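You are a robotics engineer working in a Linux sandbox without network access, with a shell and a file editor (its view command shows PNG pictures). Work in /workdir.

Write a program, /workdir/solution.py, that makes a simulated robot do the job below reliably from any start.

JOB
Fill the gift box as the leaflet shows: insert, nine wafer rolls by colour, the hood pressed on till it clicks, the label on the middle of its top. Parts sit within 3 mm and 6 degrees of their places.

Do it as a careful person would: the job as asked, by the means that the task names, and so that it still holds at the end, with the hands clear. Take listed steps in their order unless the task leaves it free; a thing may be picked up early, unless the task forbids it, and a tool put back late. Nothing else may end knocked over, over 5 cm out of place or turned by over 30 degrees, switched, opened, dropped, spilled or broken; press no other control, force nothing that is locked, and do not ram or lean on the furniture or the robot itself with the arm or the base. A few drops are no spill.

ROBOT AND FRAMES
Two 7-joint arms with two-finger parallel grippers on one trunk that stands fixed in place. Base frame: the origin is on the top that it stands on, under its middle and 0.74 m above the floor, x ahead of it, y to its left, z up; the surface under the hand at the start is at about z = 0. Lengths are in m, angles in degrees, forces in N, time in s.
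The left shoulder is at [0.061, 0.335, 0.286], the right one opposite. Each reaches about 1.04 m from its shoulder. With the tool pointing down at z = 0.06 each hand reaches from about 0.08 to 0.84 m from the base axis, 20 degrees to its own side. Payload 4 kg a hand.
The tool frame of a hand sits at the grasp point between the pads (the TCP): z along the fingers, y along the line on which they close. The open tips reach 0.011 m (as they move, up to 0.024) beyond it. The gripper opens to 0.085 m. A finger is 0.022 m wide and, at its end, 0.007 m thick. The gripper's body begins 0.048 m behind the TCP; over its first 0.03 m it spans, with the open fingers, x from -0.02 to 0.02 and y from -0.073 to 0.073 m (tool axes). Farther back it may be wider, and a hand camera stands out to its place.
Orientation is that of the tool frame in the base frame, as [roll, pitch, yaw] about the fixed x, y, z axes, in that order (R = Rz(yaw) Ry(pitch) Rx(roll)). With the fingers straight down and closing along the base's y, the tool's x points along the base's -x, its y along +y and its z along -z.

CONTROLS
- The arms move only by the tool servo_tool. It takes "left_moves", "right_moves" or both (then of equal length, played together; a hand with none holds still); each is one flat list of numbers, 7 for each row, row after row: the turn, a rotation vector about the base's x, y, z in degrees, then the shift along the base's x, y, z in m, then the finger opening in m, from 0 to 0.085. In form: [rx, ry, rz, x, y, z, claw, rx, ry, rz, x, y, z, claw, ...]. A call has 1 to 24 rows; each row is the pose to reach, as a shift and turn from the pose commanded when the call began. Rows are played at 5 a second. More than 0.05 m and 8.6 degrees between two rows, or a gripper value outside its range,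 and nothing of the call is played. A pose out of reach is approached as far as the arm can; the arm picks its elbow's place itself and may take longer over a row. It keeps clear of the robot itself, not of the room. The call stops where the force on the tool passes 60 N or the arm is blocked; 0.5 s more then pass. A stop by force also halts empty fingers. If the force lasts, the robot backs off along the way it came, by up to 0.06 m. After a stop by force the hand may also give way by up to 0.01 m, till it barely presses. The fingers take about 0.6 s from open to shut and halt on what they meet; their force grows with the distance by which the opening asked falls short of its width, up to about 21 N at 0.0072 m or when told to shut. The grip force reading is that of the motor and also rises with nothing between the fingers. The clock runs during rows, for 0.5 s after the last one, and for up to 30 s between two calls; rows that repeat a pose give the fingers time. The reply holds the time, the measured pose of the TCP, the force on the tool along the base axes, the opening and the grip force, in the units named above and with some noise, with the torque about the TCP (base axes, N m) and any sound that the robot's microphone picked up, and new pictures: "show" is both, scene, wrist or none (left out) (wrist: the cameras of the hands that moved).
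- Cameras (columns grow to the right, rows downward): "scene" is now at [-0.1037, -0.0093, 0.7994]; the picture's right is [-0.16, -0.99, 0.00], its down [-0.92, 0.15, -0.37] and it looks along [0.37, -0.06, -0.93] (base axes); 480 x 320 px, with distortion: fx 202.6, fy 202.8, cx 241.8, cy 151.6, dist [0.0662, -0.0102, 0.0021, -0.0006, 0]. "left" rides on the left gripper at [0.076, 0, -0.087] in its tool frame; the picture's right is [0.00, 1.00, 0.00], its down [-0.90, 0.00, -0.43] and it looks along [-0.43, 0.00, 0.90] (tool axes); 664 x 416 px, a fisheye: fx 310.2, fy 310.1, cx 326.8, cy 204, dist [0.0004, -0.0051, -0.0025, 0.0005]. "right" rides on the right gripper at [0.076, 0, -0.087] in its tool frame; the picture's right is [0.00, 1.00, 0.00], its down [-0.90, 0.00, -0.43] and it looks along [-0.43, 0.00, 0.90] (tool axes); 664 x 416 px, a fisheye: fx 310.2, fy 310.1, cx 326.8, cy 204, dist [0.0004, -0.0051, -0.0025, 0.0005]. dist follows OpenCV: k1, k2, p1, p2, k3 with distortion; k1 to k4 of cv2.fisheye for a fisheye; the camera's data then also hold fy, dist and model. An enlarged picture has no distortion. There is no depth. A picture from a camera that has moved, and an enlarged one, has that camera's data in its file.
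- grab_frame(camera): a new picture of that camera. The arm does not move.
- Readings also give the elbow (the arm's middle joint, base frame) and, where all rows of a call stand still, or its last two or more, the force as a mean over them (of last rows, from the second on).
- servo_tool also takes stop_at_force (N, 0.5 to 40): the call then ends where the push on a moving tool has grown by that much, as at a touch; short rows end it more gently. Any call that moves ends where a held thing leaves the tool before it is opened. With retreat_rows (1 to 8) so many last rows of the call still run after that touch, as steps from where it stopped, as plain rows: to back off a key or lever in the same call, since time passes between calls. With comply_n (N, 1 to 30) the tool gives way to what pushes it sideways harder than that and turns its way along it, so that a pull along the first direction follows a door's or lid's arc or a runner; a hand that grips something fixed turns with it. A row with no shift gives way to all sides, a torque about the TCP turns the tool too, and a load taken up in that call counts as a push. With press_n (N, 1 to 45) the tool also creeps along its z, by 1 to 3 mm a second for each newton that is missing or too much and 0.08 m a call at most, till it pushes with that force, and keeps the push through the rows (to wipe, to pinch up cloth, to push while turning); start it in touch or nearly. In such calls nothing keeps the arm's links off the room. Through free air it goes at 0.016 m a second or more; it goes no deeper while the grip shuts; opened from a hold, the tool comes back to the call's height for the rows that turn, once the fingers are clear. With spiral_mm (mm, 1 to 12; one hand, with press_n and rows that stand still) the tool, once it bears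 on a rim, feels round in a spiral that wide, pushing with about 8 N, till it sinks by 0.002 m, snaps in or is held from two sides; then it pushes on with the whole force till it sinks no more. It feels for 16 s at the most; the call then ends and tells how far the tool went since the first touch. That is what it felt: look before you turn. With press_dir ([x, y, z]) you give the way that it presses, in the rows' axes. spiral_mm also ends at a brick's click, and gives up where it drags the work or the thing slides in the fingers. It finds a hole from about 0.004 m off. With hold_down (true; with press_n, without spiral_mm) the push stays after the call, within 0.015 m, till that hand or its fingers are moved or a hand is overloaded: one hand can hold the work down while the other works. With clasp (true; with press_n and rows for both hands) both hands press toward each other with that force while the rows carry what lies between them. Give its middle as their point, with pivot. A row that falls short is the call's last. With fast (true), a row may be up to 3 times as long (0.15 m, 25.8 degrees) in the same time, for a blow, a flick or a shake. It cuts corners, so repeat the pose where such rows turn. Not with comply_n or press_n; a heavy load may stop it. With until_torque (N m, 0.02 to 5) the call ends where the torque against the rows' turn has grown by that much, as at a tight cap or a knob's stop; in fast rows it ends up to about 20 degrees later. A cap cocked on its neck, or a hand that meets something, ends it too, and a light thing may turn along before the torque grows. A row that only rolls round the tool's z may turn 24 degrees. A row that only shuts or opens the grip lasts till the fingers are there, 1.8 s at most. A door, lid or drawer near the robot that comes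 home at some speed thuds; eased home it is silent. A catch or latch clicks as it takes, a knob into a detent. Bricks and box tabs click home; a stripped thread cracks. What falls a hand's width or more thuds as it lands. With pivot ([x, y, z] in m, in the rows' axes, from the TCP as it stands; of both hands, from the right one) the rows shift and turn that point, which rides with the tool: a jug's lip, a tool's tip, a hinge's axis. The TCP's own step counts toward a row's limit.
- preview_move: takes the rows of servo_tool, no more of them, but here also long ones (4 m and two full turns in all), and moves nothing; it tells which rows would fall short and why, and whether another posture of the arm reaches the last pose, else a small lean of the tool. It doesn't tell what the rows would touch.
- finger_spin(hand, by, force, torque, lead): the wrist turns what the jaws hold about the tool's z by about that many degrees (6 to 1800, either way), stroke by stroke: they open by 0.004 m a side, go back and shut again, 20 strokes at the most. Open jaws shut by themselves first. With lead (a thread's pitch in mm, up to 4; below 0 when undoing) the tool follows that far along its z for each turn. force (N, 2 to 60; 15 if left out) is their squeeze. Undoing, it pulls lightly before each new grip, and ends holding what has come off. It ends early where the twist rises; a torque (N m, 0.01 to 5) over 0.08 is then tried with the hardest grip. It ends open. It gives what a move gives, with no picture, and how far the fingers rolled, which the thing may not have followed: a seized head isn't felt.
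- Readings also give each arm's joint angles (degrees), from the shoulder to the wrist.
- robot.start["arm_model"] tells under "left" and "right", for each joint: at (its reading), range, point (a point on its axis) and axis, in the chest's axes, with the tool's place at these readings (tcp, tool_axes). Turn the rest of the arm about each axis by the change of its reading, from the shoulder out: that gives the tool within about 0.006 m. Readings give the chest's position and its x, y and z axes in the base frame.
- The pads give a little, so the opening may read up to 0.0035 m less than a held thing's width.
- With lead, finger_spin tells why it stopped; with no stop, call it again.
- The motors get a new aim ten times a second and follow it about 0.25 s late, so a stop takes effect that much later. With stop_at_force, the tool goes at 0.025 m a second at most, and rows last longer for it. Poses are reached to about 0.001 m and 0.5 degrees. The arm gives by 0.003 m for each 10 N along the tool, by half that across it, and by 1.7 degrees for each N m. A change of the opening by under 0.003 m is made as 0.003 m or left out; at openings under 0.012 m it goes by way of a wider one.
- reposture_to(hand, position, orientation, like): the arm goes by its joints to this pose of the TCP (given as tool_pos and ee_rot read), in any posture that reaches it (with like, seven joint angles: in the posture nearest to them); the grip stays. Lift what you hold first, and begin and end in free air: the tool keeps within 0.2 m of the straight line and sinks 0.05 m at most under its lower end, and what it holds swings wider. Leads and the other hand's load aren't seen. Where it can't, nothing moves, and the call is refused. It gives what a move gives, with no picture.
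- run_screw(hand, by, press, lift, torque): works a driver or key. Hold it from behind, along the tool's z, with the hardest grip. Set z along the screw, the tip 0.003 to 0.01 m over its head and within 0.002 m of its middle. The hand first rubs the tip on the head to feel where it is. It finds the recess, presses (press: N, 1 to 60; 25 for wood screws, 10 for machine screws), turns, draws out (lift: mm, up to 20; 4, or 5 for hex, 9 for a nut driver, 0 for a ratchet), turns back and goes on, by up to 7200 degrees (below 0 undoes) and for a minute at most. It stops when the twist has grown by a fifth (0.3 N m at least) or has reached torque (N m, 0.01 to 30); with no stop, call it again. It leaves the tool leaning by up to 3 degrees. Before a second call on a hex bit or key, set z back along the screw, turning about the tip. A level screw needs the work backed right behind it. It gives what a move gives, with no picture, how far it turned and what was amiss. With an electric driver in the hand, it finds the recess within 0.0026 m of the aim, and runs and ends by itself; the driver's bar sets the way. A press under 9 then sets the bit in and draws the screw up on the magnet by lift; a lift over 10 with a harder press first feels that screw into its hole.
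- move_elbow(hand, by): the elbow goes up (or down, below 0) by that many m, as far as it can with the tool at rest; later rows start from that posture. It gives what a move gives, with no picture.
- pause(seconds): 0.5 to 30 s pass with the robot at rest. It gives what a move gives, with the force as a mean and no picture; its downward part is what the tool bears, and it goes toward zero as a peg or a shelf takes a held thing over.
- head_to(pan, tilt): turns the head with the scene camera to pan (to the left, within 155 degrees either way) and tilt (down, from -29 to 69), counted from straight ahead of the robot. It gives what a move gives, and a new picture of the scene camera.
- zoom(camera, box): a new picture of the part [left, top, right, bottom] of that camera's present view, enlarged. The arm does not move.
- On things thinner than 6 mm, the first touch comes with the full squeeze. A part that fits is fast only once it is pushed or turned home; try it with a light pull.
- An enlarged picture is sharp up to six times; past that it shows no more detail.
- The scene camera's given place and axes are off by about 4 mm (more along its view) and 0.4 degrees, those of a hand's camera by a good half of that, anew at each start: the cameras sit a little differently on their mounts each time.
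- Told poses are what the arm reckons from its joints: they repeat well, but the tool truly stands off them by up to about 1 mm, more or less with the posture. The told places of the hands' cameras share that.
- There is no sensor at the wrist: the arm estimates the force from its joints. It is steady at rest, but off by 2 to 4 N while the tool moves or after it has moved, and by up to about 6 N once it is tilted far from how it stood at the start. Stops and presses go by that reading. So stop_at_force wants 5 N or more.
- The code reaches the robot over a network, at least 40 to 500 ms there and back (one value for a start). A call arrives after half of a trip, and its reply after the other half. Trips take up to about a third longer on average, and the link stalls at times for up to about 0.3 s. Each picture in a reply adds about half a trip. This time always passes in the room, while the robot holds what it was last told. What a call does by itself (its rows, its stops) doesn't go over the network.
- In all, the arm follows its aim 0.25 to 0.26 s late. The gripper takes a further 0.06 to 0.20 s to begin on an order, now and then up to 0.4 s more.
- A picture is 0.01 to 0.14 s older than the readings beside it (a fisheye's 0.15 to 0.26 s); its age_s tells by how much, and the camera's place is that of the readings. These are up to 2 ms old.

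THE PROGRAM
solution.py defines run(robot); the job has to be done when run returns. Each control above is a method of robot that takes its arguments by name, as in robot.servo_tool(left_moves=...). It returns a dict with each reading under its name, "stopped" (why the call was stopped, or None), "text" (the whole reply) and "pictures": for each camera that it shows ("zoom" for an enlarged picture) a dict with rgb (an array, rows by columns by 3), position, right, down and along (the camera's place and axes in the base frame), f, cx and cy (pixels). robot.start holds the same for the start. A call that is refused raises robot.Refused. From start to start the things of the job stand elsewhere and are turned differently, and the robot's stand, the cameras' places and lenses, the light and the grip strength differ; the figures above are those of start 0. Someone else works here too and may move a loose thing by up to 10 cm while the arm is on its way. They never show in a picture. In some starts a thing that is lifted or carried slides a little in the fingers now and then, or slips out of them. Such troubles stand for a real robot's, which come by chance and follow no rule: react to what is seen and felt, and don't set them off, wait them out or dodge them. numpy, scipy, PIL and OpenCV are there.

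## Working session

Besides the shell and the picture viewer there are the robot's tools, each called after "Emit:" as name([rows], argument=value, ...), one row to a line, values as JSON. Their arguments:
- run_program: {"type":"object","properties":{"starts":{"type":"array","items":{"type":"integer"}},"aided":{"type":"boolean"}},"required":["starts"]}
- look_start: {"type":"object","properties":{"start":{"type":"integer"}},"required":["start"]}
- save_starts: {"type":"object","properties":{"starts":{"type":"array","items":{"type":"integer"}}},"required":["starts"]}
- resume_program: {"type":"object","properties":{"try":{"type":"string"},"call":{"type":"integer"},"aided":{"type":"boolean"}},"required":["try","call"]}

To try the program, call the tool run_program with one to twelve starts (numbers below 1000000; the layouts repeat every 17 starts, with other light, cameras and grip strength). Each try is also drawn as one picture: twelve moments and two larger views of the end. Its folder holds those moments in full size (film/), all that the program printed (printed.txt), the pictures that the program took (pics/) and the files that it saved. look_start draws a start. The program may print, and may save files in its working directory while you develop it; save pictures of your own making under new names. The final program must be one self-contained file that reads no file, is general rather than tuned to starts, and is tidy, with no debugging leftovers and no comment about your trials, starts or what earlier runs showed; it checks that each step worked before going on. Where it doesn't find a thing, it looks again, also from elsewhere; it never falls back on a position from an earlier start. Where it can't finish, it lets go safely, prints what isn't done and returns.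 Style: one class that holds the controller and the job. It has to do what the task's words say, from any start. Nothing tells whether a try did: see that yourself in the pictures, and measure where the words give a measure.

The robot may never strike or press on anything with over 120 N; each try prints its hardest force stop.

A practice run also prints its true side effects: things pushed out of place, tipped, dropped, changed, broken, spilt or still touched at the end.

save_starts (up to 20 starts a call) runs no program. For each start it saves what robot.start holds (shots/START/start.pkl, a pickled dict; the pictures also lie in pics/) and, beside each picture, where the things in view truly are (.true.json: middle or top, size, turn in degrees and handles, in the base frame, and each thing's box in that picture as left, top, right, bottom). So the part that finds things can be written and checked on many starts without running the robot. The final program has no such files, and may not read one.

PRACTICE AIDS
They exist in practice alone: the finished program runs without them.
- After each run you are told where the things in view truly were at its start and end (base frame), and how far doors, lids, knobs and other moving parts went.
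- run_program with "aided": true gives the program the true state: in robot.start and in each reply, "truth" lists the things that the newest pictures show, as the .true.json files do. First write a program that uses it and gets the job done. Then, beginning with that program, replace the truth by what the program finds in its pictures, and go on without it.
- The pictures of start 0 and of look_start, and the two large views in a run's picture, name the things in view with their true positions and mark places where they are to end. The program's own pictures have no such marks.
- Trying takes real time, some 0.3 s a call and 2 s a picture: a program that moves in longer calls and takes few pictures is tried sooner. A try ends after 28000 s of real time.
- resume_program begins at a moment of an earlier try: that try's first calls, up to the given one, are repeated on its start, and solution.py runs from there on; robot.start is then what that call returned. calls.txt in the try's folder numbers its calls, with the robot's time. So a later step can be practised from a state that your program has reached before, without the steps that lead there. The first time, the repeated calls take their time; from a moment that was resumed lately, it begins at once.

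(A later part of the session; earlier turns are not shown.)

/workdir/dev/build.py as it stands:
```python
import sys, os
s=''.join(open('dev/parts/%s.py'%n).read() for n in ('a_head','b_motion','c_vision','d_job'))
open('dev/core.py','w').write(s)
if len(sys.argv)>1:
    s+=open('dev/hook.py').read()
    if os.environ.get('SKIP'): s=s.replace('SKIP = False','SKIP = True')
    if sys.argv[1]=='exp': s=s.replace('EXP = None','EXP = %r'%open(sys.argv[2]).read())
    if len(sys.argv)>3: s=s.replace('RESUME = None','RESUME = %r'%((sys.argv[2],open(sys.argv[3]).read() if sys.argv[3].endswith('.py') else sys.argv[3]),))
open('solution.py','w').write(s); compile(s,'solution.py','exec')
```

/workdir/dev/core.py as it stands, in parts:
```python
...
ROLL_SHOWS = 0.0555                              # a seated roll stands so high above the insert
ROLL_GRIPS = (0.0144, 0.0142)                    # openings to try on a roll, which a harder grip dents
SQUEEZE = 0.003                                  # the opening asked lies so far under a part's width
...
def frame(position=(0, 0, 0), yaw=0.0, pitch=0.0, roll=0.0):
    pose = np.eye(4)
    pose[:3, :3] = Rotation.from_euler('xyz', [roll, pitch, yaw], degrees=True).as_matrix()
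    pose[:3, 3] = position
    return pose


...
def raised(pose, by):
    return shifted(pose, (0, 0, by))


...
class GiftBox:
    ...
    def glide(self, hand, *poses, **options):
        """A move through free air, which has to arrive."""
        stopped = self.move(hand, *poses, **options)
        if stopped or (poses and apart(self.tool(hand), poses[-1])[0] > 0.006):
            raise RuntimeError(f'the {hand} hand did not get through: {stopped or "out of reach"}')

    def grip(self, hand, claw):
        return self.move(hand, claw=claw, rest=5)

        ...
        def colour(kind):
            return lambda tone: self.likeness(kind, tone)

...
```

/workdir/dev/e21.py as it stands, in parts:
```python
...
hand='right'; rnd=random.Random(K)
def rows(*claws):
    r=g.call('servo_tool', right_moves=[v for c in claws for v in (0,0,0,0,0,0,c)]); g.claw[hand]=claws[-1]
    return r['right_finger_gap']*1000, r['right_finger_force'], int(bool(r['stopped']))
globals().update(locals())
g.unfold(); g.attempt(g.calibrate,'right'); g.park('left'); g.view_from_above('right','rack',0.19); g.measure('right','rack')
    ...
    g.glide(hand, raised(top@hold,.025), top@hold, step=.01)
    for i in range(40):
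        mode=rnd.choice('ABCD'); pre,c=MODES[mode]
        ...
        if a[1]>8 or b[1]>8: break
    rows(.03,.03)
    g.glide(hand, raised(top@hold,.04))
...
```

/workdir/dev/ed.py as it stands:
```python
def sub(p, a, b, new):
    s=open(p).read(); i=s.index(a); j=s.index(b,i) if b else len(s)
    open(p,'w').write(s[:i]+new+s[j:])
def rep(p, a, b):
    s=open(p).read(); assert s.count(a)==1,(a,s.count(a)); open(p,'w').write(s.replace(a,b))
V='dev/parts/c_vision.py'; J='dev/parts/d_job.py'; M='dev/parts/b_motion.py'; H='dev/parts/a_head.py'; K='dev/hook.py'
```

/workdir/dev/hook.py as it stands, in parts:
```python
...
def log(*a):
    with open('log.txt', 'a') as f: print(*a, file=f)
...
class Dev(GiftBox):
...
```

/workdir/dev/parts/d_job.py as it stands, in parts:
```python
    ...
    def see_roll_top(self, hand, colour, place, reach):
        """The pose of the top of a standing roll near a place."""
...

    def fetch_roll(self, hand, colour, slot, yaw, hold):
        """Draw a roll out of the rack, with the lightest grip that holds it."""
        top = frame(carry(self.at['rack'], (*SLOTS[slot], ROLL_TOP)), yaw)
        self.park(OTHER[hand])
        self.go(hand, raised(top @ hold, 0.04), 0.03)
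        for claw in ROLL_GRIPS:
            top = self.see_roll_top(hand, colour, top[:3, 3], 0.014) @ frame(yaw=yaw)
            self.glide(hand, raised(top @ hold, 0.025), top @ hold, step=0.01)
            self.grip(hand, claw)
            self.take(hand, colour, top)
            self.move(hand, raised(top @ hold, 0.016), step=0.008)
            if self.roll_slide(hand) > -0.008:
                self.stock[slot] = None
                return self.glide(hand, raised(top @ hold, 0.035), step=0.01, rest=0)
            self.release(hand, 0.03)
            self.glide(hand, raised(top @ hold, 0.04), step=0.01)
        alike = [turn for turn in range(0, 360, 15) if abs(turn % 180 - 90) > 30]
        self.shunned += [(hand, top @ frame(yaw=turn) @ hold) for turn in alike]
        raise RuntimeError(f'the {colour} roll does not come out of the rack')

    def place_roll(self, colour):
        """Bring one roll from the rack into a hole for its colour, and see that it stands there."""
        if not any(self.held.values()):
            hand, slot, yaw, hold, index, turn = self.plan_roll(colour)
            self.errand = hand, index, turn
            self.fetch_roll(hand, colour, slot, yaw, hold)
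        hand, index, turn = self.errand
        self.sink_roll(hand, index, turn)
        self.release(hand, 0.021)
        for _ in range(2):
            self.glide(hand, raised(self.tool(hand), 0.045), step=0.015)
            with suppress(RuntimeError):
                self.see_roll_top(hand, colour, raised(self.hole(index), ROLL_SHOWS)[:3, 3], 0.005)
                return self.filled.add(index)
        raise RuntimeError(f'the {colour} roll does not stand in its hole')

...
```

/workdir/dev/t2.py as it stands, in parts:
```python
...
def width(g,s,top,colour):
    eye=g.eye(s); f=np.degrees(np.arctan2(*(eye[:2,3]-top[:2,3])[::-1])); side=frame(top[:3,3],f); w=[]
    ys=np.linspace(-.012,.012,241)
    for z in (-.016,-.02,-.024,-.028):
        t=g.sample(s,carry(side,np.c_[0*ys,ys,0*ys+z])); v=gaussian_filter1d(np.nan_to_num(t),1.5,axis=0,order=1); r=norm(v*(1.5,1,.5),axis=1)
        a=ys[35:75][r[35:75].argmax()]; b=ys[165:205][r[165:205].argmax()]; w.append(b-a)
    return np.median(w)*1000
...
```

```bash
cd /workdir; python - <<'E'
import glob,numpy as np
from collections import defaultdict,Counter
for run in sorted(glob.glob('runs/093_*')):
    L=[l.split() for l in open(run+'/log.txt') if l.startswith('GRIP ')]
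    D=defaultdict(list); bad=set(); prev=None
    for l in L:
        v=list(map(float,l[6:])); odd=v[2]>2.9 or v[5]>2.9 or v[3] or v[6]
        if l[1] not in bad: D[(l[5],v[0])].append((v[4],(v[2]+v[5])/2,odd))
        if v[2]>8 or v[3] or v[6]: bad.add(l[1])
    print(run)
    for k,a in sorted(D.items()):
        b=np.array([x for x in a if not x[2]])
        print('  ',k,'n',len(a),'odd',sum(bool(x[2]) for x in a),dict(Counter(b[:,0].tolist())) if len(b) else '', 'F %.2f'%b[:,1].mean() if len(b) else '', 'low %d'%(b[:,1]<.25).sum() if len(b) else '')
E
```

```text
runs/093_start2034
   ('A', 29.5) n 28 odd 0 {14.9: 14, 15.1: 14} F 0.82 low 0
   ('A', 30.0) n 49 odd 0 {14.4: 39, 15.1: 7, 14.9: 3} F 1.11 low 0
   ('A', 30.5) n 32 odd 0 {14.9: 26, 14.4: 6} F 0.99 low 0
   ('B', 17.3) n 34 odd 0 {14.4: 15, 14.9: 19} F 1.16 low 0
   ('B', 17.5) n 23 odd 1 {14.9: 16, 15.1: 6} F 0.86 low 0
   ('B', 18.0) n 23 odd 0 {14.4: 18, 15.1: 5} F 1.25 low 0
   ('C', 29.5) n 20 odd 0 {15.1: 9, 14.9: 11} F 0.73 low 0
   ('C', 30.0) n 27 odd 0 {15.1: 26, 15.6: 1} F 0.47 low 6
   ('C', 30.5) n 35 odd 0 {14.9: 23, 15.1: 5, 15.6: 7} F 0.74 low 7
   ('D', 17.5) n 40 odd 0 {14.9: 27, 15.1: 13} F 0.83 low 0
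   ('D', 18.0) n 27 odd 0 {15.1: 26, 15.6: 1} F 0.49 low 6
   ('D', 18.5) n 22 odd 0 {14.9: 14, 15.1: 5, 15.6: 3} F 0.76 low 4
runs/093_start50
   ('A', 29.6) n 19 odd 0 {14.8: 4, 15.2: 15} F 0.87 low 0
   ('A', 30.0) n 42 odd 0 {14.4: 19, 14.8: 20, 15.2: 3} F 1.31 low 0
   ('A', 30.4) n 32 odd 0 {14.8: 30, 14.4: 2} F 1.08 low 0
   ('B', 17.2) n 32 odd 0 {14.4: 10, 14.8: 22} F 1.20 low 0
   ('B', 17.6) n 28 odd 3 {14.8: 9, 15.2: 16} F 0.89 low 0
   ('B', 18.0) n 23 odd 0 {15.2: 9, 14.4: 11, 14.8: 3} F 1.12 low 0
   ('C', 29.6) n 21 odd 0 {14.8: 5, 15.2: 16} F 0.82 low 0
   ('C', 30.0) n 45 odd 0 {15.2: 45} F 0.35 low 17
   ('C', 30.4) n 29 odd 0 {14.8: 25, 15.2: 3, 15.6: 1} F 0.94 low 2
   ('D', 17.6) n 29 odd 0 {15.2: 13, 14.8: 16} F 0.81 low 1
   ('D', 18.0) n 40 odd 0 {15.2: 40} F 0.35 low 15
   ('D', 18.4) n 20 odd 0 {15.2: 4, 14.8: 12, 15.6: 4} F 0.72 low 6
runs/093_start56
   ('A', 29.5) n 21 odd 0 {15.1: 19, 14.8: 2} F 0.95 low 0
   ('A', 29.9) n 48 odd 0 {14.8: 23, 14.4: 18, 15.1: 7} F 1.39 low 0
   ('A', 30.2) n 29 odd 1 {15.1: 6, 14.8: 21, 14.4: 1} F 1.11 low 0
   ('B', 17.3) n 43 odd 0 {14.8: 37, 14.4: 6} F 1.27 low 0
   ('B', 17.6) n 35 odd 2 {15.1: 19, 14.8: 14} F 0.94 low 1
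   ('B', 18.0) n 29 odd 0 {14.8: 13, 14.4: 12, 15.1: 4} F 1.45 low 0
   ('C', 29.5) n 14 odd 0 {15.1: 12, 14.8: 2} F 0.97 low 0
   ('C', 29.9) n 30 odd 0 {15.1: 28, 15.5: 2} F 0.51 low 2
   ('C', 30.2) n 32 odd 0 {15.1: 11, 14.8: 20, 15.5: 1} F 0.81 low 5
   ('D', 17.6) n 26 odd 0 {14.8: 8, 15.1: 18} F 0.84 low 0
   ('D', 18.0) n 32 odd 0 {15.1: 30, 15.5: 2} F 0.52 low 5
   ('D', 18.4) n 21 odd 0 {14.8: 14, 15.1: 5, 15.5: 2} F 0.80 low 5
runs/093_start57
   ('A', 29.6) n 2 odd 1 {15.2: 1} F 0.85 low 0
   ('A', 30.0) n 16 odd 1 {14.8: 13, 14.4: 1, 15.2: 1} F 1.15 low 1
   ('A', 30.4) n 11 odd 1 {14.8: 6, 15.2: 4} F 0.85 low 0
   ('B', 17.3) n 8 odd 0 {14.8: 8} F 1.02 low 0
   ('B', 17.7) n 8 odd 3 {15.2: 5} F 0.90 low 0
   ('B', 18.1) n 7 odd 0 {14.4: 4, 14.8: 3} F 1.16 low 0
   ('C', 29.6) n 5 odd 0 {15.2: 5} F 0.59 low 0
   ('C', 30.0) n 11 odd 0 {15.2: 8, 15.6: 3} F 0.38 low 4
   ('C', 30.4) n 2 odd 0 {14.8: 2} F 0.85 low 0
   ('D', 17.7) n 13 odd 0 {15.2: 13} F 0.75 low 1
   ('D', 18.1) n 9 odd 0 {15.2: 8, 15.6: 1} F 0.30 low 3
   ('D', 18.4) n 1 odd 0 {15.6: 1} F 0.40 low 0
```

```bash
cd /workdir; python - <<'E'
import glob,numpy as np
from collections import defaultdict,Counter
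D=defaultdict(list)
for run in sorted(glob.glob('runs/093_*')):
    L=[l.split() for l in open(run+'/log.txt') if l.startswith('GRIP ')]
    bad=set(); prev=None
    for l in L:
        v=list(map(float,l[6:])); odd=bool(v[2]>2.9 or v[5]>2.9 or v[3] or v[6]); F=(v[2]+v[5])/2; m='ab'[l[5] in 'CD']
        if l[1] not in bad and prev and prev[0]==l[1]:
            D[(prev[1], 'hi' if prev[2]>15.4 else 'mid' if prev[2]>15 else 'lo', int(np.digitize(prev[3],[.25,.6,.9])), m)].append((v[4],F,odd))
        if v[2]>8 or v[3] or v[6]: bad.add(l[1])
        prev=(l[1],m,v[4],F)
for k,a in sorted(D.items()):
    b=np.array([x for x in a if not x[2]])
    if len(a)>2 or len(b)<len(a): print(k,'n',len(a),'odd',len(a)-len(b),'F %.2f'%b[:,1].mean() if len(b) else '', 'low %d'%(b[:,1]<.25).sum() if len(b) else '','gap %.2f'%b[:,0].mean() if len(b) else '')
E
```

```text
('a', 'lo', 1, 'a') n 6 odd 0 F 0.95 low 1 gap 14.73
('a', 'lo', 1, 'b') n 4 odd 0 F 0.46 low 1 gap 15.08
('a', 'lo', 2, 'a') n 34 odd 0 F 0.93 low 0 gap 14.91
('a', 'lo', 2, 'b') n 30 odd 0 F 0.72 low 2 gap 15.02
('a', 'lo', 3, 'a') n 198 odd 10 F 1.01 low 0 gap 14.87
('a', 'lo', 3, 'b') n 191 odd 0 F 0.80 low 22 gap 15.00
('a', 'mid', 1, 'a') n 14 odd 0 F 1.43 low 0 gap 14.49
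('a', 'mid', 1, 'b') n 11 odd 0 F 0.50 low 2 gap 15.09
('a', 'mid', 2, 'a') n 30 odd 0 F 1.23 low 0 gap 14.66
('a', 'mid', 2, 'b') n 19 odd 0 F 0.53 low 3 gap 15.11
('a', 'mid', 3, 'a') n 40 odd 0 F 1.40 low 0 gap 14.68
('a', 'mid', 3, 'b') n 21 odd 0 F 0.44 low 3 gap 15.15
('b', 'hi', 0, 'a') n 3 odd 0 F 1.25 low 0 gap 14.83
('b', 'hi', 1, 'a') n 8 odd 0 F 1.25 low 0 gap 14.84
('b', 'hi', 1, 'b') n 8 odd 0 F 1.18 low 0 gap 14.89
('b', 'hi', 2, 'a') n 3 odd 0 F 1.02 low 0 gap 14.87
('b', 'hi', 2, 'b') n 3 odd 0 F 0.92 low 0 gap 14.93
('b', 'lo', 1, 'a') n 6 odd 1 F 1.06 low 0 gap 14.92
('b', 'lo', 1, 'b') n 5 odd 0 F 0.72 low 0 gap 15.04
('b', 'lo', 2, 'a') n 31 odd 0 F 0.92 low 0 gap 14.98
('b', 'lo', 2, 'b') n 37 odd 0 F 0.69 low 2 gap 15.10
('b', 'lo', 3, 'a') n 48 odd 1 F 0.84 low 1 gap 15.00
('b', 'lo', 3, 'b') n 47 odd 0 F 0.76 low 3 gap 15.04
('b', 'mid', 0, 'a') n 38 odd 0 F 1.06 low 0 gap 14.55
('b', 'mid', 0, 'b') n 44 odd 0 F 0.35 low 27 gap 15.13
('b', 'mid', 1, 'a') n 60 odd 0 F 1.29 low 0 gap 14.66
('b', 'mid', 1, 'b') n 50 odd 0 F 0.45 low 13 gap 15.20
('b', 'mid', 2, 'a') n 55 odd 0 F 1.34 low 0 gap 14.68
('b', 'mid', 2, 'b') n 44 odd 0 F 0.54 low 6 gap 15.15
('b', 'mid', 3, 'a') n 29 odd 0 F 1.33 low 0 gap 14.74
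('b', 'mid', 3, 'b') n 17 odd 0 F 0.46 low 3 gap 15.15
```

```bash
cd /workdir; grep -n "_finger_gap\|_finger_force\|def gap\b" dev/parts/*.py | cut -c1-170; cat > /tmp/ed1.py <<'E'
exec(open('dev/ed.py').read())
rep(H,"ROLL_GRIPS = (0.0144, 0.0142)                    # openings to try on a roll, which a harder grip dents",
      "ROLL_GRIPS = (0.0148, 0.0144, 0.014, 0.0136)     # openings to try on a roll, which a harder grip dents")
rep(J,'''    def fetch_roll(self, hand, colour, slot, yaw, hold):
        """Draw a roll out of the rack, with the lightest grip that holds it."""
''','''    def grip_roll(self, hand):
        """Shut the fingers on a roll, a little farther each time, till they bear on it.

        Jaws that halt a millimetre short of the opening asked squeeze with full force, so the first opening is
        nearly the roll's width. It is too light a hold where the jaws have stayed wider than that.
        """
        for claw in ROLL_GRIPS:
            self.grip(hand, claw)
            force = max(self.call('pause', seconds=0.5)[hand + '_finger_force'] for _ in range(2))
            light = claw == ROLL_GRIPS[0] and self.reading[hand + '_finger_gap'] > claw + 0.00015
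            if claw == ROLL_GRIPS[-1] or (force > 0.3 and not light):
                return
            self.grip(hand, 0.03)

    def fetch_roll(self, hand, colour, slot, yaw, hold):
        """Draw a roll out of the rack, and see that it follows the hand."""
''')
rep(J,'''        for claw in ROLL_GRIPS:
            top = self.see_roll_top(hand, colour, top[:3, 3], 0.014) @ frame(yaw=yaw)
            self.glide(hand, raised(top @ hold, 0.025), top @ hold, step=0.01)
            self.grip(hand, claw)
''','''        for _ in range(2):
            top = self.see_roll_top(hand, colour, top[:3, 3], 0.014) @ frame(yaw=yaw)
            self.glide(hand, raised(top @ hold, 0.025), top @ hold, step=0.01)
            self.grip_roll(hand)
''')
E
python /tmp/ed1.py; grep -n "ROLL_GRIPS" dev/parts/*.py dev/hook.py dev/dry*.py dev/sim.py | cut -c1-150; grep -n "def holds" -A16 dev/parts/d_job.py; grep -n "def pause\|finger_force" dev/dry*.py dev/sim.py | cut -c1-200
python - <<'E'
s=open('dev/e21.py').read()
a=s.index("    for i in range(40):"); b=s.index("    rows(.03,.03)")
s=s[:a]+'''    for i in range(24):
        seen.clear(); g.grip_roll(hand)
        log('GRIP',slot,colour[0],lean,i,'%.1f'%(g.claw[hand]*1000),'%.1f %.1f'%seen[-1][:2],'%.1f %.1f %d'%(min(x[0] for x in seen),max(x[1] for x in seen),any(x[2] for x in seen)))
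        rows(rnd.choice((.021,.024,.04)),.03)
        if max(x[1] for x in seen)>8: break
'''+s[b:]
s=s.replace("globals().update(locals())","""seen=[]; _call=g.call
def call(control,**a):
    r=_call(control,**a)
    if 'right_finger_gap' in r: seen.append((r['right_finger_gap']*1000,r['right_finger_force'],bool(r['stopped'])))
    return r
g.call=call
globals().update(locals())""")
open('dev/e22.py','w').write(s)
E
python dev/build.py exp dev/e22.py
```

```text
dev/parts/b_motion.py:13:        self.claw = {hand: min(self.reading[hand + '_finger_gap'], OPEN) for hand in HANDS}
dev/parts/c_vision.py:25:            self.hide(shot, moved(self.tool(camera), self.hand_balls(self.reading[camera + '_finger_gap'])[:FINGERS]))
dev/parts/d_job.py:186:        return name == 'label' or name and self.reading[hand + '_finger_gap'] > self.claw[hand] + 0.001
dev/parts/d_job.py:737:            if self.reading[hand + '_finger_gap'] < 0.0009:
dev/parts/a_head.py:46:ROLL_GRIPS = (0.0148, 0.0144, 0.014, 0.0136)     # openings to try on a roll, which a harder grip dents
dev/parts/d_job.py:529:        for claw in ROLL_GRIPS:
dev/parts/d_job.py:532:            light = claw == ROLL_GRIPS[0] and self.reading[hand + '_finger_gap'] > claw + 0.00015
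dev/parts/d_job.py:533:            if claw == ROLL_GRIPS[-1] or (force > 0.3 and not light):
181:    def holds(self, hand):
182-        """Whether the thing taken is still between the fingers. A roll is too soft to be felt, the label too thin."""
183-        name = self.held[hand] and self.held[hand].name
184-        if name in FILLING:
185-            return self.fit_held(hand, self.look(hand, moved(self.tool(hand), self.load[hand])[:, :3]))
186-        return name == 'label' or name and self.reading[hand + '_finger_gap'] > self.claw[hand] + 0.001
187-
188-    def fit_held(self, hand, shot):
189-        """Measure how the held thing sits in the fingers, where it may have slid or swung. Returns whether it does."""
190-        name, pads = self.held[hand].name, self.tool(hand) @ frame((0, 0, self.tip(self.claw[hand]) - 0.007))
191-        swings, slides = np.arange(-15, 15.1, 0.5), np.arange(-14, 14.1) * 0.001
192-        swung = np.array([pads @ frame(pitch=swing) @ inv(pads) @ self.held_pose(hand) for swing in swings])
193-        guesses = (np.array([frame((0, 0, slide)) for slide in slides])[:, None] @ swung).reshape(-1, 4, 4)
194-        doubt = (4 * abs(slides)[:, None] + 0.003 * abs(swings)).ravel()
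195-        guess = guesses[(self.scan(shot, name, guesses) - doubt).argmax()]
196-        if name in FILLING:
197-            pose, share = self.fit([shot], name, guess, (0.0005, 0.001, 0.001, 1, 1.5, 0), 0.002)
```

Emit:
run_program(starts=[57,50,7,62], aided=true)

```text
start 57: the program ran to its end; ended at 5 s after 3 calls; force stops 0; side effects: none; picture: runs/094_start57/film.png
truly, at the start (base frame, m): gift box base middle [0.229, -0.049, 0.01], turned -75.0 degrees; holed insert middle [0.14, 0.191, 0.015], turned -68.0 degrees; pink wafer roll middle [0.16, -0.216, 0.048], turned -88.0 degrees; pink wafer roll middle [0.162, -0.268, 0.048], turned -88.0 degrees; pink wafer roll middle [0.163, -0.32, 0.048], turned -88.0 degrees; pink wafer roll middle [0.21, -0.215, 0.048], turned -88.0 degrees; chocolate wafer roll middle [0.212, -0.267, 0.048], turned -88.0 degrees; chocolate wafer roll middle [0.213, -0.319, 0.048], turned -88.0 degrees; green wafer roll middle [0.26, -0.213, 0.048], turned -88.0 degrees; green wafer roll middle [0.262, -0.265, 0.048], turned -88.0 degrees; green wafer roll middle [0.263, -0.317, 0.048], turned -88.0 degrees; gift label middle [0.331, 0.059, 0.046], turned -99.0 degrees; clear hood middle [0.279, 0.232, 0.043], turned -96.0 degrees; leaflet middle [0.528, -0.085, 0.133], turned -86.0 degrees; label block middle [0.357, 0.055, 0.023], turned -99.0 degrees; roll rack middle [0.212, -0.267, 0.015], turned -88.0 degrees
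truly, at the end (base frame, m): gift box base middle [0.229, -0.049, 0.01], turned -75.0 degrees; holed insert middle [0.14, 0.191, 0.015], turned -68.0 degrees; pink wafer roll middle [0.16, -0.216, 0.048], turned -88.0 degrees; pink wafer roll middle [0.162, -0.268, 0.048], turned -88.0 degrees; pink wafer roll middle [0.163, -0.32, 0.048], turned -88.0 degrees; pink wafer roll middle [0.21, -0.215, 0.048], turned -88.0 degrees; chocolate wafer roll middle [0.212, -0.267, 0.048], turned -88.0 degrees; chocolate wafer roll middle [0.213, -0.319, 0.048], turned -88.0 degrees; green wafer roll middle [0.26, -0.213, 0.048], turned -88.0 degrees; green wafer roll middle [0.262, -0.265, 0.048], turned -88.0 degrees; green wafer roll middle [0.263, -0.317, 0.048], turned -88.0 degrees; gift label middle [0.331, 0.059, 0.046], turned -99.0 degrees; clear hood middle [0.279, 0.232, 0.043], turned -96.0 degrees; label block middle [0.357, 0.055, 0.023], turned -99.0 degrees; leaflet middle [0.528, -0.085, 0.133], turned -86.0 degrees
ne 1837, in f
    if name.startswith(('place_', 'press_')) or name in ('survey',): pickle.dump(state(s), open('s%03d_%s.pkl' % (s.robot.n, name), 'wb'))
                                                                     ~~~~~~~~~~~^^^^^^^^^^^^^^^^^^^^^^^^^^^^^^^^^^^^^^^^^^^^^^^^^^^^^^^^^^
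_pickle.PicklingError: Can't pickle <function call at 0x7f2b214daa20>: import of module '<run_path>' failed

start 50: the program ran to its end; ended at 6 s after 3 calls; force stops 0; side effects: none; picture: runs/094_start50/film.png
truly, at the start (base frame, m): gift box base middle [0.287, -0.141, 0.01], turned -175.0 degrees; holed insert middle [0.267, 0.055, 0.015], turned 150.0 degrees; pink wafer roll middle [0.265, -0.268, 0.048], turned -90.0 degrees; pink wafer roll middle [0.265, -0.32, 0.048], turned -90.0 degrees; pink wafer roll middle [0.265, -0.372, 0.048], turned -90.0 degrees; pink wafer roll middle [0.315, -0.268, 0.048], turned -90.0 degrees; chocolate wafer roll middle [0.315, -0.32, 0.048], turned -90.0 degrees; chocolate wafer roll middle [0.315, -0.372, 0.048], turned -90.0 degrees; green wafer roll middle [0.365, -0.268, 0.048], turned -90.0 degrees; green wafer roll middle [0.365, -0.32, 0.048], turned -90.0 degrees; green wafer roll middle [0.365, -0.372, 0.048], turned -90.0 degrees; gift label middle [0.405, 0.02, 0.046], turned -123.0 degrees; clear hood middle [0.362, 0.189, 0.043], turned 171.0 degrees; leaflet middle [0.643, -0.189, 0.133], turned -90.0 degrees; label block middle [0.427, 0.006, 0.023], turned -123.0 degrees; roll rack middle [0.315, -0.32, 0.015], turned -90.0 degrees
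truly, at the end (base frame, m): gift box base middle [0.287, -0.141, 0.01], turned -175.0 degrees; holed insert middle [0.267, 0.055, 0.015], turned 150.0 degrees; pink wafer roll middle [0.265, -0.268, 0.048], turned -90.0 degrees; pink wafer roll middle [0.265, -0.32, 0.048], turned -90.0 degrees; pink wafer roll middle [0.265, -0.372, 0.048], turned -90.0 degrees; pink wafer roll middle [0.315, -0.268, 0.048], turned -90.0 degrees; chocolate wafer roll middle [0.315, -0.32, 0.048], turned -90.0 degrees; chocolate wafer roll middle [0.315, -0.372, 0.048], turned -90.0 degrees; green wafer roll middle [0.365, -0.268, 0.048], turned -90.0 degrees; green wafer roll middle [0.365, -0.32, 0.048], turned -90.0 degrees; green wafer roll middle [0.365, -0.372, 0.048], turned -90.0 degrees; gift label middle [0.405, 0.02, 0.046], turned -123.0 degrees; clear hood middle [0.362, 0.189, 0.043], turned 171.0 degrees; label block middle [0.427, 0.006, 0.023], turned -123.0 degrees; roll rack middle [0.315, -0.32, 0.015], turned -90.0 degrees
ne 1837, in f
    if name.startswith(('place_', 'press_')) or name in ('survey',): pickle.dump(state(s), open('s%03d_%s.pkl' % (s.robot.n, name), 'wb'))
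                                                                     ~~~~~~~~~~~^^^^^^^^^^^^^^^^^^^^^^^^^^^^^^^^^^^^^^^^^^^^^^^^^^^^^^^^^^
_pickle.PicklingError: Can't pickle <function call at 0x7fac581daa20>: import of module '<run_path>' failed

start 7: the program ran to its end; ended at 4 s after 3 calls; force stops 0; side effects: none; picture: runs/094_start7/film.png
truly, at the start (base frame, m): gift box base middle [0.215, -0.003, 0.01], turned -112.0 degrees; holed insert middle [0.171, 0.254, 0.015], turned 84.0 degrees; pink wafer roll middle [0.164, -0.209, 0.048], turned -90.0 degrees; pink wafer roll middle [0.164, -0.261, 0.048], turned -90.0 degrees; pink wafer roll middle [0.164, -0.313, 0.048], turned -90.0 degrees; pink wafer roll middle [0.214, -0.209, 0.048], turned -90.0 degrees; chocolate wafer roll middle [0.214, -0.261, 0.048], turned -90.0 degrees; chocolate wafer roll middle [0.214, -0.313, 0.048], turned -90.0 degrees; green wafer roll middle [0.264, -0.209, 0.048], turned -90.0 degrees; green wafer roll middle [0.264, -0.261, 0.048], turned -90.0 degrees; green wafer roll middle [0.264, -0.313, 0.048], turned -90.0 degrees; gift label middle [0.326, -0.01, 0.046], turned -94.0 degrees; clear hood middle [0.285, 0.233, 0.043], turned -102.0 degrees; leaflet middle [0.503, -0.075, 0.133], turned -90.0 degrees; label block middle [0.352, -0.012, 0.023], turned -94.0 degrees; roll rack middle [0.214, -0.261, 0.015], turned -90.0 degrees
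truly, at the end (base frame, m): gift box base middle [0.215, -0.003, 0.01], turned -112.0 degrees; holed insert middle [0.171, 0.254, 0.015], turned 84.0 degrees; pink wafer roll middle [0.164, -0.209, 0.048], turned -90.0 degrees; pink wafer roll middle [0.164, -0.261, 0.048], turned -90.0 degrees; pink wafer roll middle [0.164, -0.313, 0.048], turned -90.0 degrees; pink wafer roll middle [0.214, -0.209, 0.048], turned -90.0 degrees; chocolate wafer roll middle [0.214, -0.261, 0.048], turned -90.0 degrees; chocolate wafer roll middle [0.214, -0.313, 0.048], turned -90.0 degrees; green wafer roll middle [0.264, -0.209, 0.048], turned -90.0 degrees; green wafer roll middle [0.264, -0.261, 0.048], turned -90.0 degrees; green wafer roll middle [0.264, -0.313, 0.048], turned -90.0 degrees; gift label middle [0.326, -0.01, 0.046], turned -94.0 degrees; clear hood middle [0.285, 0.233, 0.043], turned -102.0 degrees; leaflet middle [0.503, -0.075, 0.133], turned -90.0 degrees; label block middle [0.352, -0.012, 0.023], turned -94.0 degrees
ne 1837, in f
    if name.startswith(('place_', 'press_')) or name in ('survey',): pickle.dump(state(s), open('s%03d_%s.pkl' % (s.robot.n, name), 'wb'))
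                                                                     ~~~~~~~~~~~^^^^^^^^^^^^^^^^^^^^^^^^^^^^^^^^^^^^^^^^^^^^^^^^^^^^^^^^^^
_pickle.PicklingError: Can't pickle <function call at 0x7f0fa5fbea20>: import of module '<run_path>' failed

start 62: the program ran to its end; ended at 7 s after 4 calls; force stops 0; side effects: none; picture: runs/094_start62/film.png
truly, at the start (base frame, m): gift box base middle [0.272, 0.004, 0.01], turned 122.0 degrees; holed insert middle [0.213, 0.228, 0.015], turned 81.0 degrees; pink wafer roll middle [0.215, -0.168, 0.048], turned -90.0 degrees; pink wafer roll middle [0.215, -0.22, 0.048], turned -90.0 degrees; pink wafer roll middle [0.215, -0.272, 0.048], turned -90.0 degrees; pink wafer roll middle [0.265, -0.168, 0.048], turned -90.0 degrees; chocolate wafer roll middle [0.265, -0.22, 0.048], turned -90.0 degrees; chocolate wafer roll middle [0.265, -0.272, 0.048], turned -90.0 degrees; green wafer roll middle [0.315, -0.168, 0.048], turned -90.0 degrees; green wafer roll middle [0.315, -0.22, 0.048], turned -90.0 degrees; green wafer roll middle [0.315, -0.272, 0.048], turned -90.0 degrees; gift label middle [0.381, 0.076, 0.046], turned -105.0 degrees; clear hood middle [0.338, 0.246, 0.043], turned -98.0 degrees; leaflet middle [0.573, 0.01, 0.133], turned -94.0 degrees; label block middle [0.406, 0.069, 0.023], turned -105.0 degrees; roll rack middle [0.265, -0.22, 0.015], turned -90.0 degrees
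truly, at the end (base frame, m): gift box base middle [0.272, 0.004, 0.01], turned 122.0 degrees; holed insert middle [0.213, 0.228, 0.015], turned 81.0 degrees; pink wafer roll middle [0.215, -0.168, 0.048], turned -90.0 degrees; pink wafer roll middle [0.215, -0.22, 0.048], turned -90.0 degrees; pink wafer roll middle [0.215, -0.272, 0.048], turned -90.0 degrees; pink wafer roll middle [0.265, -0.168, 0.048], turned -90.0 degrees; chocolate wafer roll middle [0.265, -0.22, 0.048], turned -90.0 degrees; chocolate wafer roll middle [0.265, -0.272, 0.048], turned -90.0 degrees; green wafer roll middle [0.315, -0.168, 0.048], turned -90.0 degrees; green wafer roll middle [0.315, -0.22, 0.048], turned -90.0 degrees; green wafer roll middle [0.315, -0.272, 0.048], turned -90.0 degrees; gift label middle [0.381, 0.076, 0.046], turned -105.0 degrees; clear hood middle [0.338, 0.246, 0.043], turned -98.0 degrees; leaflet middle [0.573, 0.01, 0.133], turned -94.0 degrees; label block middle [0.406, 0.069, 0.023], turned -105.0 degrees
ne 1837, in f
    if name.startswith(('place_', 'press_')) or name in ('survey',): pickle.dump(state(s), open('s%03d_%s.pkl' % (s.robot.n, name), 'wb'))
                                                                     ~~~~~~~~~~~^^^^^^^^^^^^^^^^^^^^^^^^^^^^^^^^^^^^^^^^^^^^^^^^^^^^^^^^^^
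_pickle.PicklingError: Can't pickle <function call at 0x7f352436aa20>: import of module '<run_path>' failed
```

```bash
cd /workdir; cat > dev/gm2.py <<'E'
import sys,glob,numpy as np
from collections import defaultdict,Counter
for run in sorted(sum((glob.glob(a) for a in sys.argv[1:]),[])):
    A=[l.split() for l in open(run+'/log.txt') if l.startswith('GRIP')]
    L=[l for l in A if l[0]=='GRIP']; D=defaultdict(list)
    for l in L:
        v=list(map(float,l[5:])); D[(v[0],v[1])].append(v[2])
        if v[4]>2.9 or v[5]: print('   odd',' '.join(l[1:]))
    print(run,len(L),[l for l in A if l[0]=='GRIPG'],' | '.join('%s n%d F%.2f low%d'%(k,len(a),np.mean(a),(np.array(a)<.25).sum()) for k,a in sorted(D.items())))
E
python dev/gm2.py 'runs/094_*'
```

```text
runs/094_start50 0 [] 
runs/094_start57 0 [] 
runs/094_start62 0 [] 
runs/094_start7 0 [] 
```

```bash
cd /workdir; python - <<'E'
s=open('dev/e22.py').read()
s=s.replace("_call=g.call\ndef call(control,**a):\n    r=_call(control,**a)","_call=Dev.call\ndef call(s,control,**a):\n    r=_call(s,control,**a)").replace("g.call=call","Dev.call=call")
open('dev/e22.py','w').write(s)
E
cat dev/e22.py | head -16; python dev/build.py exp dev/e22.py; grep -n "def pause\|def servo_tool\|__getattr__" -A3 dev/hook.py | cut -c1-200 | head -30
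```

```text
import random
hand='right'; rnd=random.Random(K)
def rows(*claws):
    r=g.call('servo_tool', right_moves=[v for c in claws for v in (0,0,0,0,0,0,c)]); g.claw[hand]=claws[-1]
    return r['right_finger_gap']*1000, r['right_finger_force'], int(bool(r['stopped']))
seen=[]; _call=Dev.call
def call(s,control,**a):
    r=_call(s,control,**a)
    if 'right_finger_gap' in r: seen.append((r['right_finger_gap']*1000,r['right_finger_force'],bool(r['stopped'])))
    return r
Dev.call=call
globals().update(locals())
g.unfold(); g.attempt(g.calibrate,'right'); g.park('left'); g.view_from_above('right','rack',0.19); g.measure('right','rack')
MODES={'A':((.03,),.0144),'B':((.03,.0175),.0144),'C':((.03,),.0148),'D':((.03,.0179),.0148)}
for slot in range(9):
    colour=g.stock[slot]; top0=frame(carry(g.at['rack'],(*SLOTS[slot],ROLL_TOP)))
14:    def __getattr__(s, k):
15-        a = getattr(s.r, k)
16-        if k in ('start', 'Refused'): return a
17-        def f(**kw):
```

Emit:
run_program(starts=[57,50,7], aided=true)

```text
start 57: the program ran to its end; ended at 2706 s after 1499 calls; force stops 0; side effects: gift green broken; picture: runs/095_start57/film.png
truly, at the start (base frame, m): gift box base middle [0.229, -0.049, 0.01], turned -75.0 degrees; holed insert middle [0.14, 0.191, 0.015], turned -68.0 degrees; pink wafer roll middle [0.16, -0.216, 0.048], turned -88.0 degrees; pink wafer roll middle [0.162, -0.268, 0.048], turned -88.0 degrees; pink wafer roll middle [0.163, -0.32, 0.048], turned -88.0 degrees; pink wafer roll middle [0.21, -0.215, 0.048], turned -88.0 degrees; chocolate wafer roll middle [0.212, -0.267, 0.048], turned -88.0 degrees; chocolate wafer roll middle [0.213, -0.319, 0.048], turned -88.0 degrees; green wafer roll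 middle [0.26, -0.213, 0.048], turned -88.0 degrees; green wafer roll middle [0.262, -0.265, 0.048], turned -88.0 degrees; green wafer roll middle [0.263, -0.317, 0.048], turned -88.0 degrees; gift label middle [0.331, 0.059, 0.046], turned -99.0 degrees; clear hood middle [0.279, 0.232, 0.043], turned -96.0 degrees; leaflet middle [0.528, -0.085, 0.133], turned -86.0 degrees; label block middle [0.357, 0.055, 0.023], turned -99.0 degrees; roll rack middle [0.212, -0.267, 0.015], turned -88.0 degrees
truly, at the end (base frame, m): gift box base middle [0.229, -0.049, 0.01], turned -75.0 degrees; holed insert middle [0.14, 0.191, 0.015], turned -68.0 degrees; pink wafer roll middle [0.16, -0.216, 0.048], turned -89.0 degrees; pink wafer roll middle [0.162, -0.268, 0.048], turned -88.0 degrees; pink wafer roll middle [0.163, -0.32, 0.048], turned -88.0 degrees; pink wafer roll middle [0.21, -0.216, 0.048], turned -86.0 degrees; chocolate wafer roll middle [0.211, -0.268, 0.048], turned -88.0 degrees; chocolate wafer roll middle [0.213, -0.32, 0.048], turned -83.0 degrees; green wafer roll middle [0.26, -0.214, 0.048], turned -90.0 degrees; green wafer roll middle [0.261, -0.266, 0.048], turned -89.0 degrees; green wafer roll middle [0.262, -0.317, 0.048], turned -88.0 degrees; gift label middle [0.331, 0.059, 0.046], turned -99.0 degrees; clear hood middle [0.279, 0.232, 0.043], turned -96.0 degrees; roll rack middle [0.212, -0.267, 0.015], turned -88.0 degrees; tea towel middle [0.174, 0.52, 0.023], its own corners [[0.236, 0.621, 0.034], [0.122, 0.603, 0.001], [0.167, 0.472, 0.058], [0.27, 0.456, 0.005]], 26% lying open; leaflet middle [0.528, -0.085, 0.133], turned -86.0 degrees

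start 50: the program ran to its end; ended at 2334 s after 1413 calls; force stops 0; side effects: none; picture: runs/095_start50/film.png
truly, at the start (base frame, m): gift box base middle [0.287, -0.141, 0.01], turned -175.0 degrees; holed insert middle [0.267, 0.055, 0.015], turned 150.0 degrees; pink wafer roll middle [0.265, -0.268, 0.048], turned -90.0 degrees; pink wafer roll middle [0.265, -0.32, 0.048], turned -90.0 degrees; pink wafer roll middle [0.265, -0.372, 0.048], turned -90.0 degrees; pink wafer roll middle [0.315, -0.268, 0.048], turned -90.0 degrees; chocolate wafer roll middle [0.315, -0.32, 0.048], turned -90.0 degrees; chocolate wafer roll middle [0.315, -0.372, 0.048], turned -90.0 degrees; green wafer roll middle [0.365, -0.268, 0.048], turned -90.0 degrees; green wafer roll middle [0.365, -0.32, 0.048], turned -90.0 degrees; green wafer roll middle [0.365, -0.372, 0.048], turned -90.0 degrees; gift label middle [0.405, 0.02, 0.046], turned -123.0 degrees; clear hood middle [0.362, 0.189, 0.043], turned 171.0 degrees; leaflet middle [0.643, -0.189, 0.133], turned -90.0 degrees; label block middle [0.427, 0.006, 0.023], turned -123.0 degrees; roll rack middle [0.315, -0.32, 0.015], turned -90.0 degrees
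truly, at the end (base frame, m): gift box base middle [0.287, -0.141, 0.01], turned -175.0 degrees; holed insert middle [0.267, 0.055, 0.015], turned 150.0 degrees; pink wafer roll middle [0.265, -0.269, 0.048], turned -90.0 degrees; pink wafer roll middle [0.264, -0.319, 0.048], turned -89.0 degrees; pink wafer roll middle [0.265, -0.371, 0.048], turned -90.0 degrees; pink wafer roll middle [0.314, -0.268, 0.048], turned -85.0 degrees; chocolate wafer roll middle [0.315, -0.321, 0.048], turned -90.0 degrees; chocolate wafer roll middle [0.314, -0.371, 0.048], turned -87.0 degrees; green wafer roll middle [0.366, -0.267, 0.048], turned -93.0 degrees; green wafer roll middle [0.366, -0.32, 0.048], turned -90.0 degrees; green wafer roll middle [0.364, -0.372, 0.048], turned -91.0 degrees; gift label middle [0.405, 0.02, 0.046], turned -123.0 degrees; clear hood middle [0.362, 0.189, 0.043], turned 171.0 degrees; roll rack middle [0.315, -0.32, 0.015], turned -90.0 degrees; tea towel middle [0.274, 0.47, 0.023], its own corners [[0.336, 0.571, 0.034], [0.222, 0.553, 0.001], [0.267, 0.422, 0.058], [0.37, 0.406, 0.005]], 26% lying open; leaflet middle [0.643, -0.189, 0.133], turned -90.0 degrees

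start 7: the program ran to its end; ended at 2061 s after 1387 calls; force stops 0; side effects: none; picture: runs/095_start7/film.png
truly, at the start (base frame, m): gift box base middle [0.215, -0.003, 0.01], turned -112.0 degrees; holed insert middle [0.171, 0.254, 0.015], turned 84.0 degrees; pink wafer roll middle [0.164, -0.209, 0.048], turned -90.0 degrees; pink wafer roll middle [0.164, -0.261, 0.048], turned -90.0 degrees; pink wafer roll middle [0.164, -0.313, 0.048], turned -90.0 degrees; pink wafer roll middle [0.214, -0.209, 0.048], turned -90.0 degrees; chocolate wafer roll middle [0.214, -0.261, 0.048], turned -90.0 degrees; chocolate wafer roll middle [0.214, -0.313, 0.048], turned -90.0 degrees; green wafer roll middle [0.264, -0.209, 0.048], turned -90.0 degrees; green wafer roll middle [0.264, -0.261, 0.048], turned -90.0 degrees; green wafer roll middle [0.264, -0.313, 0.048], turned -90.0 degrees; gift label middle [0.326, -0.01, 0.046], turned -94.0 degrees; clear hood middle [0.285, 0.233, 0.043], turned -102.0 degrees; leaflet middle [0.503, -0.075, 0.133], turned -90.0 degrees; label block middle [0.352, -0.012, 0.023], turned -94.0 degrees; roll rack middle [0.214, -0.261, 0.015], turned -90.0 degrees
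truly, at the end (base frame, m): gift box base middle [0.215, -0.003, 0.01], turned -112.0 degrees; holed insert middle [0.171, 0.254, 0.015], turned 84.0 degrees; pink wafer roll middle [0.165, -0.208, 0.048], turned -90.0 degrees; pink wafer roll middle [0.164, -0.261, 0.048], turned -90.0 degrees; pink wafer roll middle [0.164, -0.313, 0.048], turned -90.0 degrees; pink wafer roll middle [0.214, -0.208, 0.048], turned -101.0 degrees; chocolate wafer roll middle [0.215, -0.262, 0.048], turned -90.0 degrees; chocolate wafer roll middle [0.214, -0.312, 0.048], turned -94.0 degrees; green wafer roll middle [0.263, -0.209, 0.048], turned -87.0 degrees; green wafer roll middle [0.264, -0.26, 0.048], turned -91.0 degrees; green wafer roll middle [0.263, -0.314, 0.048], turned -88.0 degrees; gift label middle [0.326, -0.01, 0.046], turned -94.0 degrees; clear hood middle [0.285, 0.233, 0.043], turned -102.0 degrees; roll rack middle [0.214, -0.261, 0.015], turned -90.0 degrees; label block middle [0.352, -0.012, 0.023], turned -94.0 degrees; leaflet middle [0.503, -0.075, 0.133], turned -90.0 degrees
```

```bash
cd /workdir; python dev/gm2.py 'runs/095_*'
```

```text
runs/095_start50 216 [['GRIPG', '28.0']] (14.4, 14.4) n44 F1.22 low0 | (14.4, 14.8) n69 F1.47 low0 | (14.4, 15.2) n1 F0.50 low0 | (14.8, 14.8) n102 F1.13 low0
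   odd 0 p 20 3 14.4 14.8 0.7 14.8 1.2 1
   odd 5 g 8 7 13.6 13.7 0.0 13.7 1.0 1
runs/095_start57 168 [['GRIPG', '16.8']] (13.6, 13.1) n4 F0.08 low4 | (13.6, 13.7) n9 F0.06 low9 | (13.6, 14.1) n4 F0.10 low4 | (14.4, 14.4) n9 F0.90 low0 | (14.4, 14.8) n127 F1.16 low0 | (14.8, 14.8) n15 F1.03 low0
runs/095_start7 168 [['GRIPG', '20.5']] (14.4, 14.4) n16 F1.04 low1 | (14.4, 14.9) n142 F1.38 low0 | (14.4, 15.1) n1 F0.50 low0 | (14.8, 14.9) n9 F0.80 low0
```

```bash
cd /workdir; n=$(grep -n "GRIP 5 g 8 7 " runs/095_start57/log.txt | cut -d: -f1); sed -n "$((n-24)),$((n))p" runs/095_start57/log.txt | sed -E 's/\[[^]]*\] \[[^]]*\] F \[[^]]*\]//' | cut -c1-130; n=$(grep -n "GRIP 0 p 20 3 " runs/095_start57/log.txt | cut -d: -f1); sed -n "$((n-9)),$((n))p" runs/095_start57/log.txt | sed -E 's/\[[^]]*\] \[[^]]*\] F \[[^]]*\]//' | cut -c1-130
python - <<'E'
import re,glob
from collections import Counter,defaultdict
for run in sorted(glob.glob('/workdir/runs/095_*')):
    cur=[]; C=Counter()
    for l in open(run+'/log.txt'):
        m=re.match(r'  #\d+ +\d+s (\w+) .* g ([\d.]+) ([\d.]+)',l)
        if m: cur.append(float(m[2]))
        if l.startswith('GRIP '):
            g=[x for x in cur if x<31][-6:]; C[tuple(x for x in cur[-8:] if x<31)]+=1; cur=[]
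    print(run[-8:],[(k,v) for k,v in C.most_common(12)])
E
```

```text
  #831 1507s ser r  g 15.2 0.7   
  #832 1508s pau r  g 15.2 0.2 {'seconds': 0.5}  
  #833 1510s pau r  g 15.2 0.4 {'seconds': 0.5}  
  #834 1512s ser r  g 30.0 0.1   
  #835 1514s ser r  g 14.8 1.3   
  #836 1516s pau r  g 14.8 1.2 {'seconds': 0.5}  
  #837 1517s pau r  g 14.8 1.2 {'seconds': 0.5}  
GRIP 5 g 8 6 14.4 14.8 1.2 14.8 1.3 0
  #838 1519s ser r  g 30.4 0.0   
  #839 1521s ser r  g 15.6 1.0   
  #840 1523s pau r  g 15.6 0.3 {'seconds': 0.5}  
  #841 1524s pau r  g 15.6 0.2 {'seconds': 0.5}  
  #842 1527s ser r  g 30.4 0.0   
  #843 1529s ser r  g 14.8 0.0  STOP stopped in row 5 (right hand): the held thing left the tool; 
  #844 1531s pau r  g 14.8 0.0 {'seconds': 0.5}  
  #845 1532s pau r  g 14.8 0.0 {'seconds': 0.5}  
  #846 1534s ser r  g 29.6 0.1   
  #847 1536s ser r  g 13.7 0.1   
  #848 1538s pau r  g 13.7 0.0 {'seconds': 0.5}  
  #849 1539s pau r  g 13.7 0.0 {'seconds': 0.5}  
  #850 1542s ser r  g 29.6 0.0   
  #851 1544s ser r  g 13.7 0.1   
  #852 1545s pau r  g 13.7 0.1 {'seconds': 0.5}  
  #853 1547s pau r  g 13.7 0.0 {'seconds': 0.5}  
GRIP 5 g 8 7 13.6 13.7 0.0 13.7 1.0 1
GRIP 0 p 20 2 14.4 14.8 1.2 14.8 1.6 0
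  #58 128s ser r  g 30.4 0.1   
  #59 130s ser r  g 15.6 0.6   
  #60 132s pau r  g 15.6 0.2 {'seconds': 0.5}  
  #61 133s pau r  g 15.6 0.8 {'seconds': 0.5}  
  #62 136s ser r  g 30.4 0.1   
  #63 138s ser r  g 15.2 1.2  STOP stopped in row 5 (right hand): the held thing left the tool; 
  #64 140s pau r  g 14.8 1.2 {'seconds': 0.5}  
  #65 141s pau r  g 14.8 0.7 {'seconds': 0.5}  
GRIP 0 p 20 3 14.4 14.8 0.7 14.8 1.2 1
_start50 [((30.4, 14.8, 14.8, 14.8), 83), ((29.6, 15.2, 15.2, 15.2, 30.0, 14.8, 14.8, 14.8), 49), ((30.0, 15.2, 15.2, 15.2, 30.0, 14.4, 14.4, 14.4), 21), ((29.6, 15.2, 15.2, 15.2, 30.0, 14.4, 14.4, 14.4), 19), ((29.6, 14.8, 14.8, 14.8), 12), ((30.4, 15.2, 15.2, 15.2, 30.4, 14.8, 14.8, 14.8), 9), ((30.0, 15.2, 15.2, 15.2, 30.0, 14.8, 14.8, 14.8), 6), ((30.4, 30.4, 30.4, 30.4, 30.4, 14.8, 14.8, 14.8), 4), ((30.0, 15.2, 15.2, 15.2, 30.4, 14.8, 14.8, 14.8), 3), ((29.6, 14.8, 15.2, 15.2, 30.0, 14.4, 14.4, 14.4), 1), ((30.4, 15.2, 15.2, 15.2, 30.4, 14.8, 14.8, 14.4), 1), ((30.0, 15.6, 15.6, 15.6, 30.4, 14.8, 14.8, 14.8), 1)]
_start57 [((29.6, 15.2, 15.2, 15.2, 30.0, 14.8, 14.8, 14.8), 89), ((30.4, 15.2, 15.2, 15.2, 30.0, 14.8, 14.8, 14.8), 19), ((30.4, 14.8, 14.8, 14.8), 14), ((30.0, 15.2, 15.2, 15.2, 30.0, 14.8, 14.8, 14.8), 9), ((30.0, 15.2, 15.2, 15.2, 30.4, 14.8, 14.8, 14.8), 5), ((29.6, 13.7, 13.7, 13.7, 29.6, 13.7, 13.7, 13.7), 5), ((30.4, 15.2, 15.2, 15.2, 30.0, 14.4, 14.4, 14.4), 3), ((30.0, 14.1, 14.1, 14.1, 30.0, 14.1, 14.1, 14.1), 3), ((30.4, 14.4, 14.4, 14.4, 30.4, 13.1, 13.1, 13.1), 3), ((30.4, 14.4, 14.4, 14.4, 30.4, 13.7, 13.7, 13.7), 3), ((30.4, 15.2, 15.2, 15.2, 30.4, 14.8, 14.8, 14.8), 2), ((29.6, 15.2, 15.2, 15.2, 30.0, 14.4, 14.4, 14.4), 2)]
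5_start7 [((29.5, 15.1, 15.1, 15.1, 30.0, 14.9, 14.9, 14.9), 77), ((30.4, 15.1, 15.1, 15.1, 30.0, 14.9, 14.9, 14.9), 51), ((30.0, 15.1, 15.1, 15.1, 30.0, 14.9, 14.9, 14.9), 9), ((30.4, 14.9, 14.9, 14.9), 8), ((29.5, 15.1, 15.1, 15.1, 30.0, 14.4, 14.4, 14.4), 5), ((30.4, 15.1, 15.1, 15.1, 30.0, 14.4, 14.4, 14.4), 5), ((30.0, 15.1, 15.1, 15.1, 30.0, 14.4, 14.4, 14.4), 3), ((30.4, 15.6, 15.6, 15.6, 30.4, 14.9, 14.9, 14.9), 2), ((30.7, 15.1, 15.1, 15.1, 30.0, 14.4, 14.4, 14.4), 1), ((30.4, 15.1, 14.9, 15.1, 30.0, 14.4, 14.4, 14.4), 1), ((30.4, 14.9, 15.1, 15.1, 30.0, 14.4, 14.4, 14.4), 1), ((30.4, 15.1, 15.1, 15.1, 30.4, 14.9, 14.9, 14.9), 1)]
```

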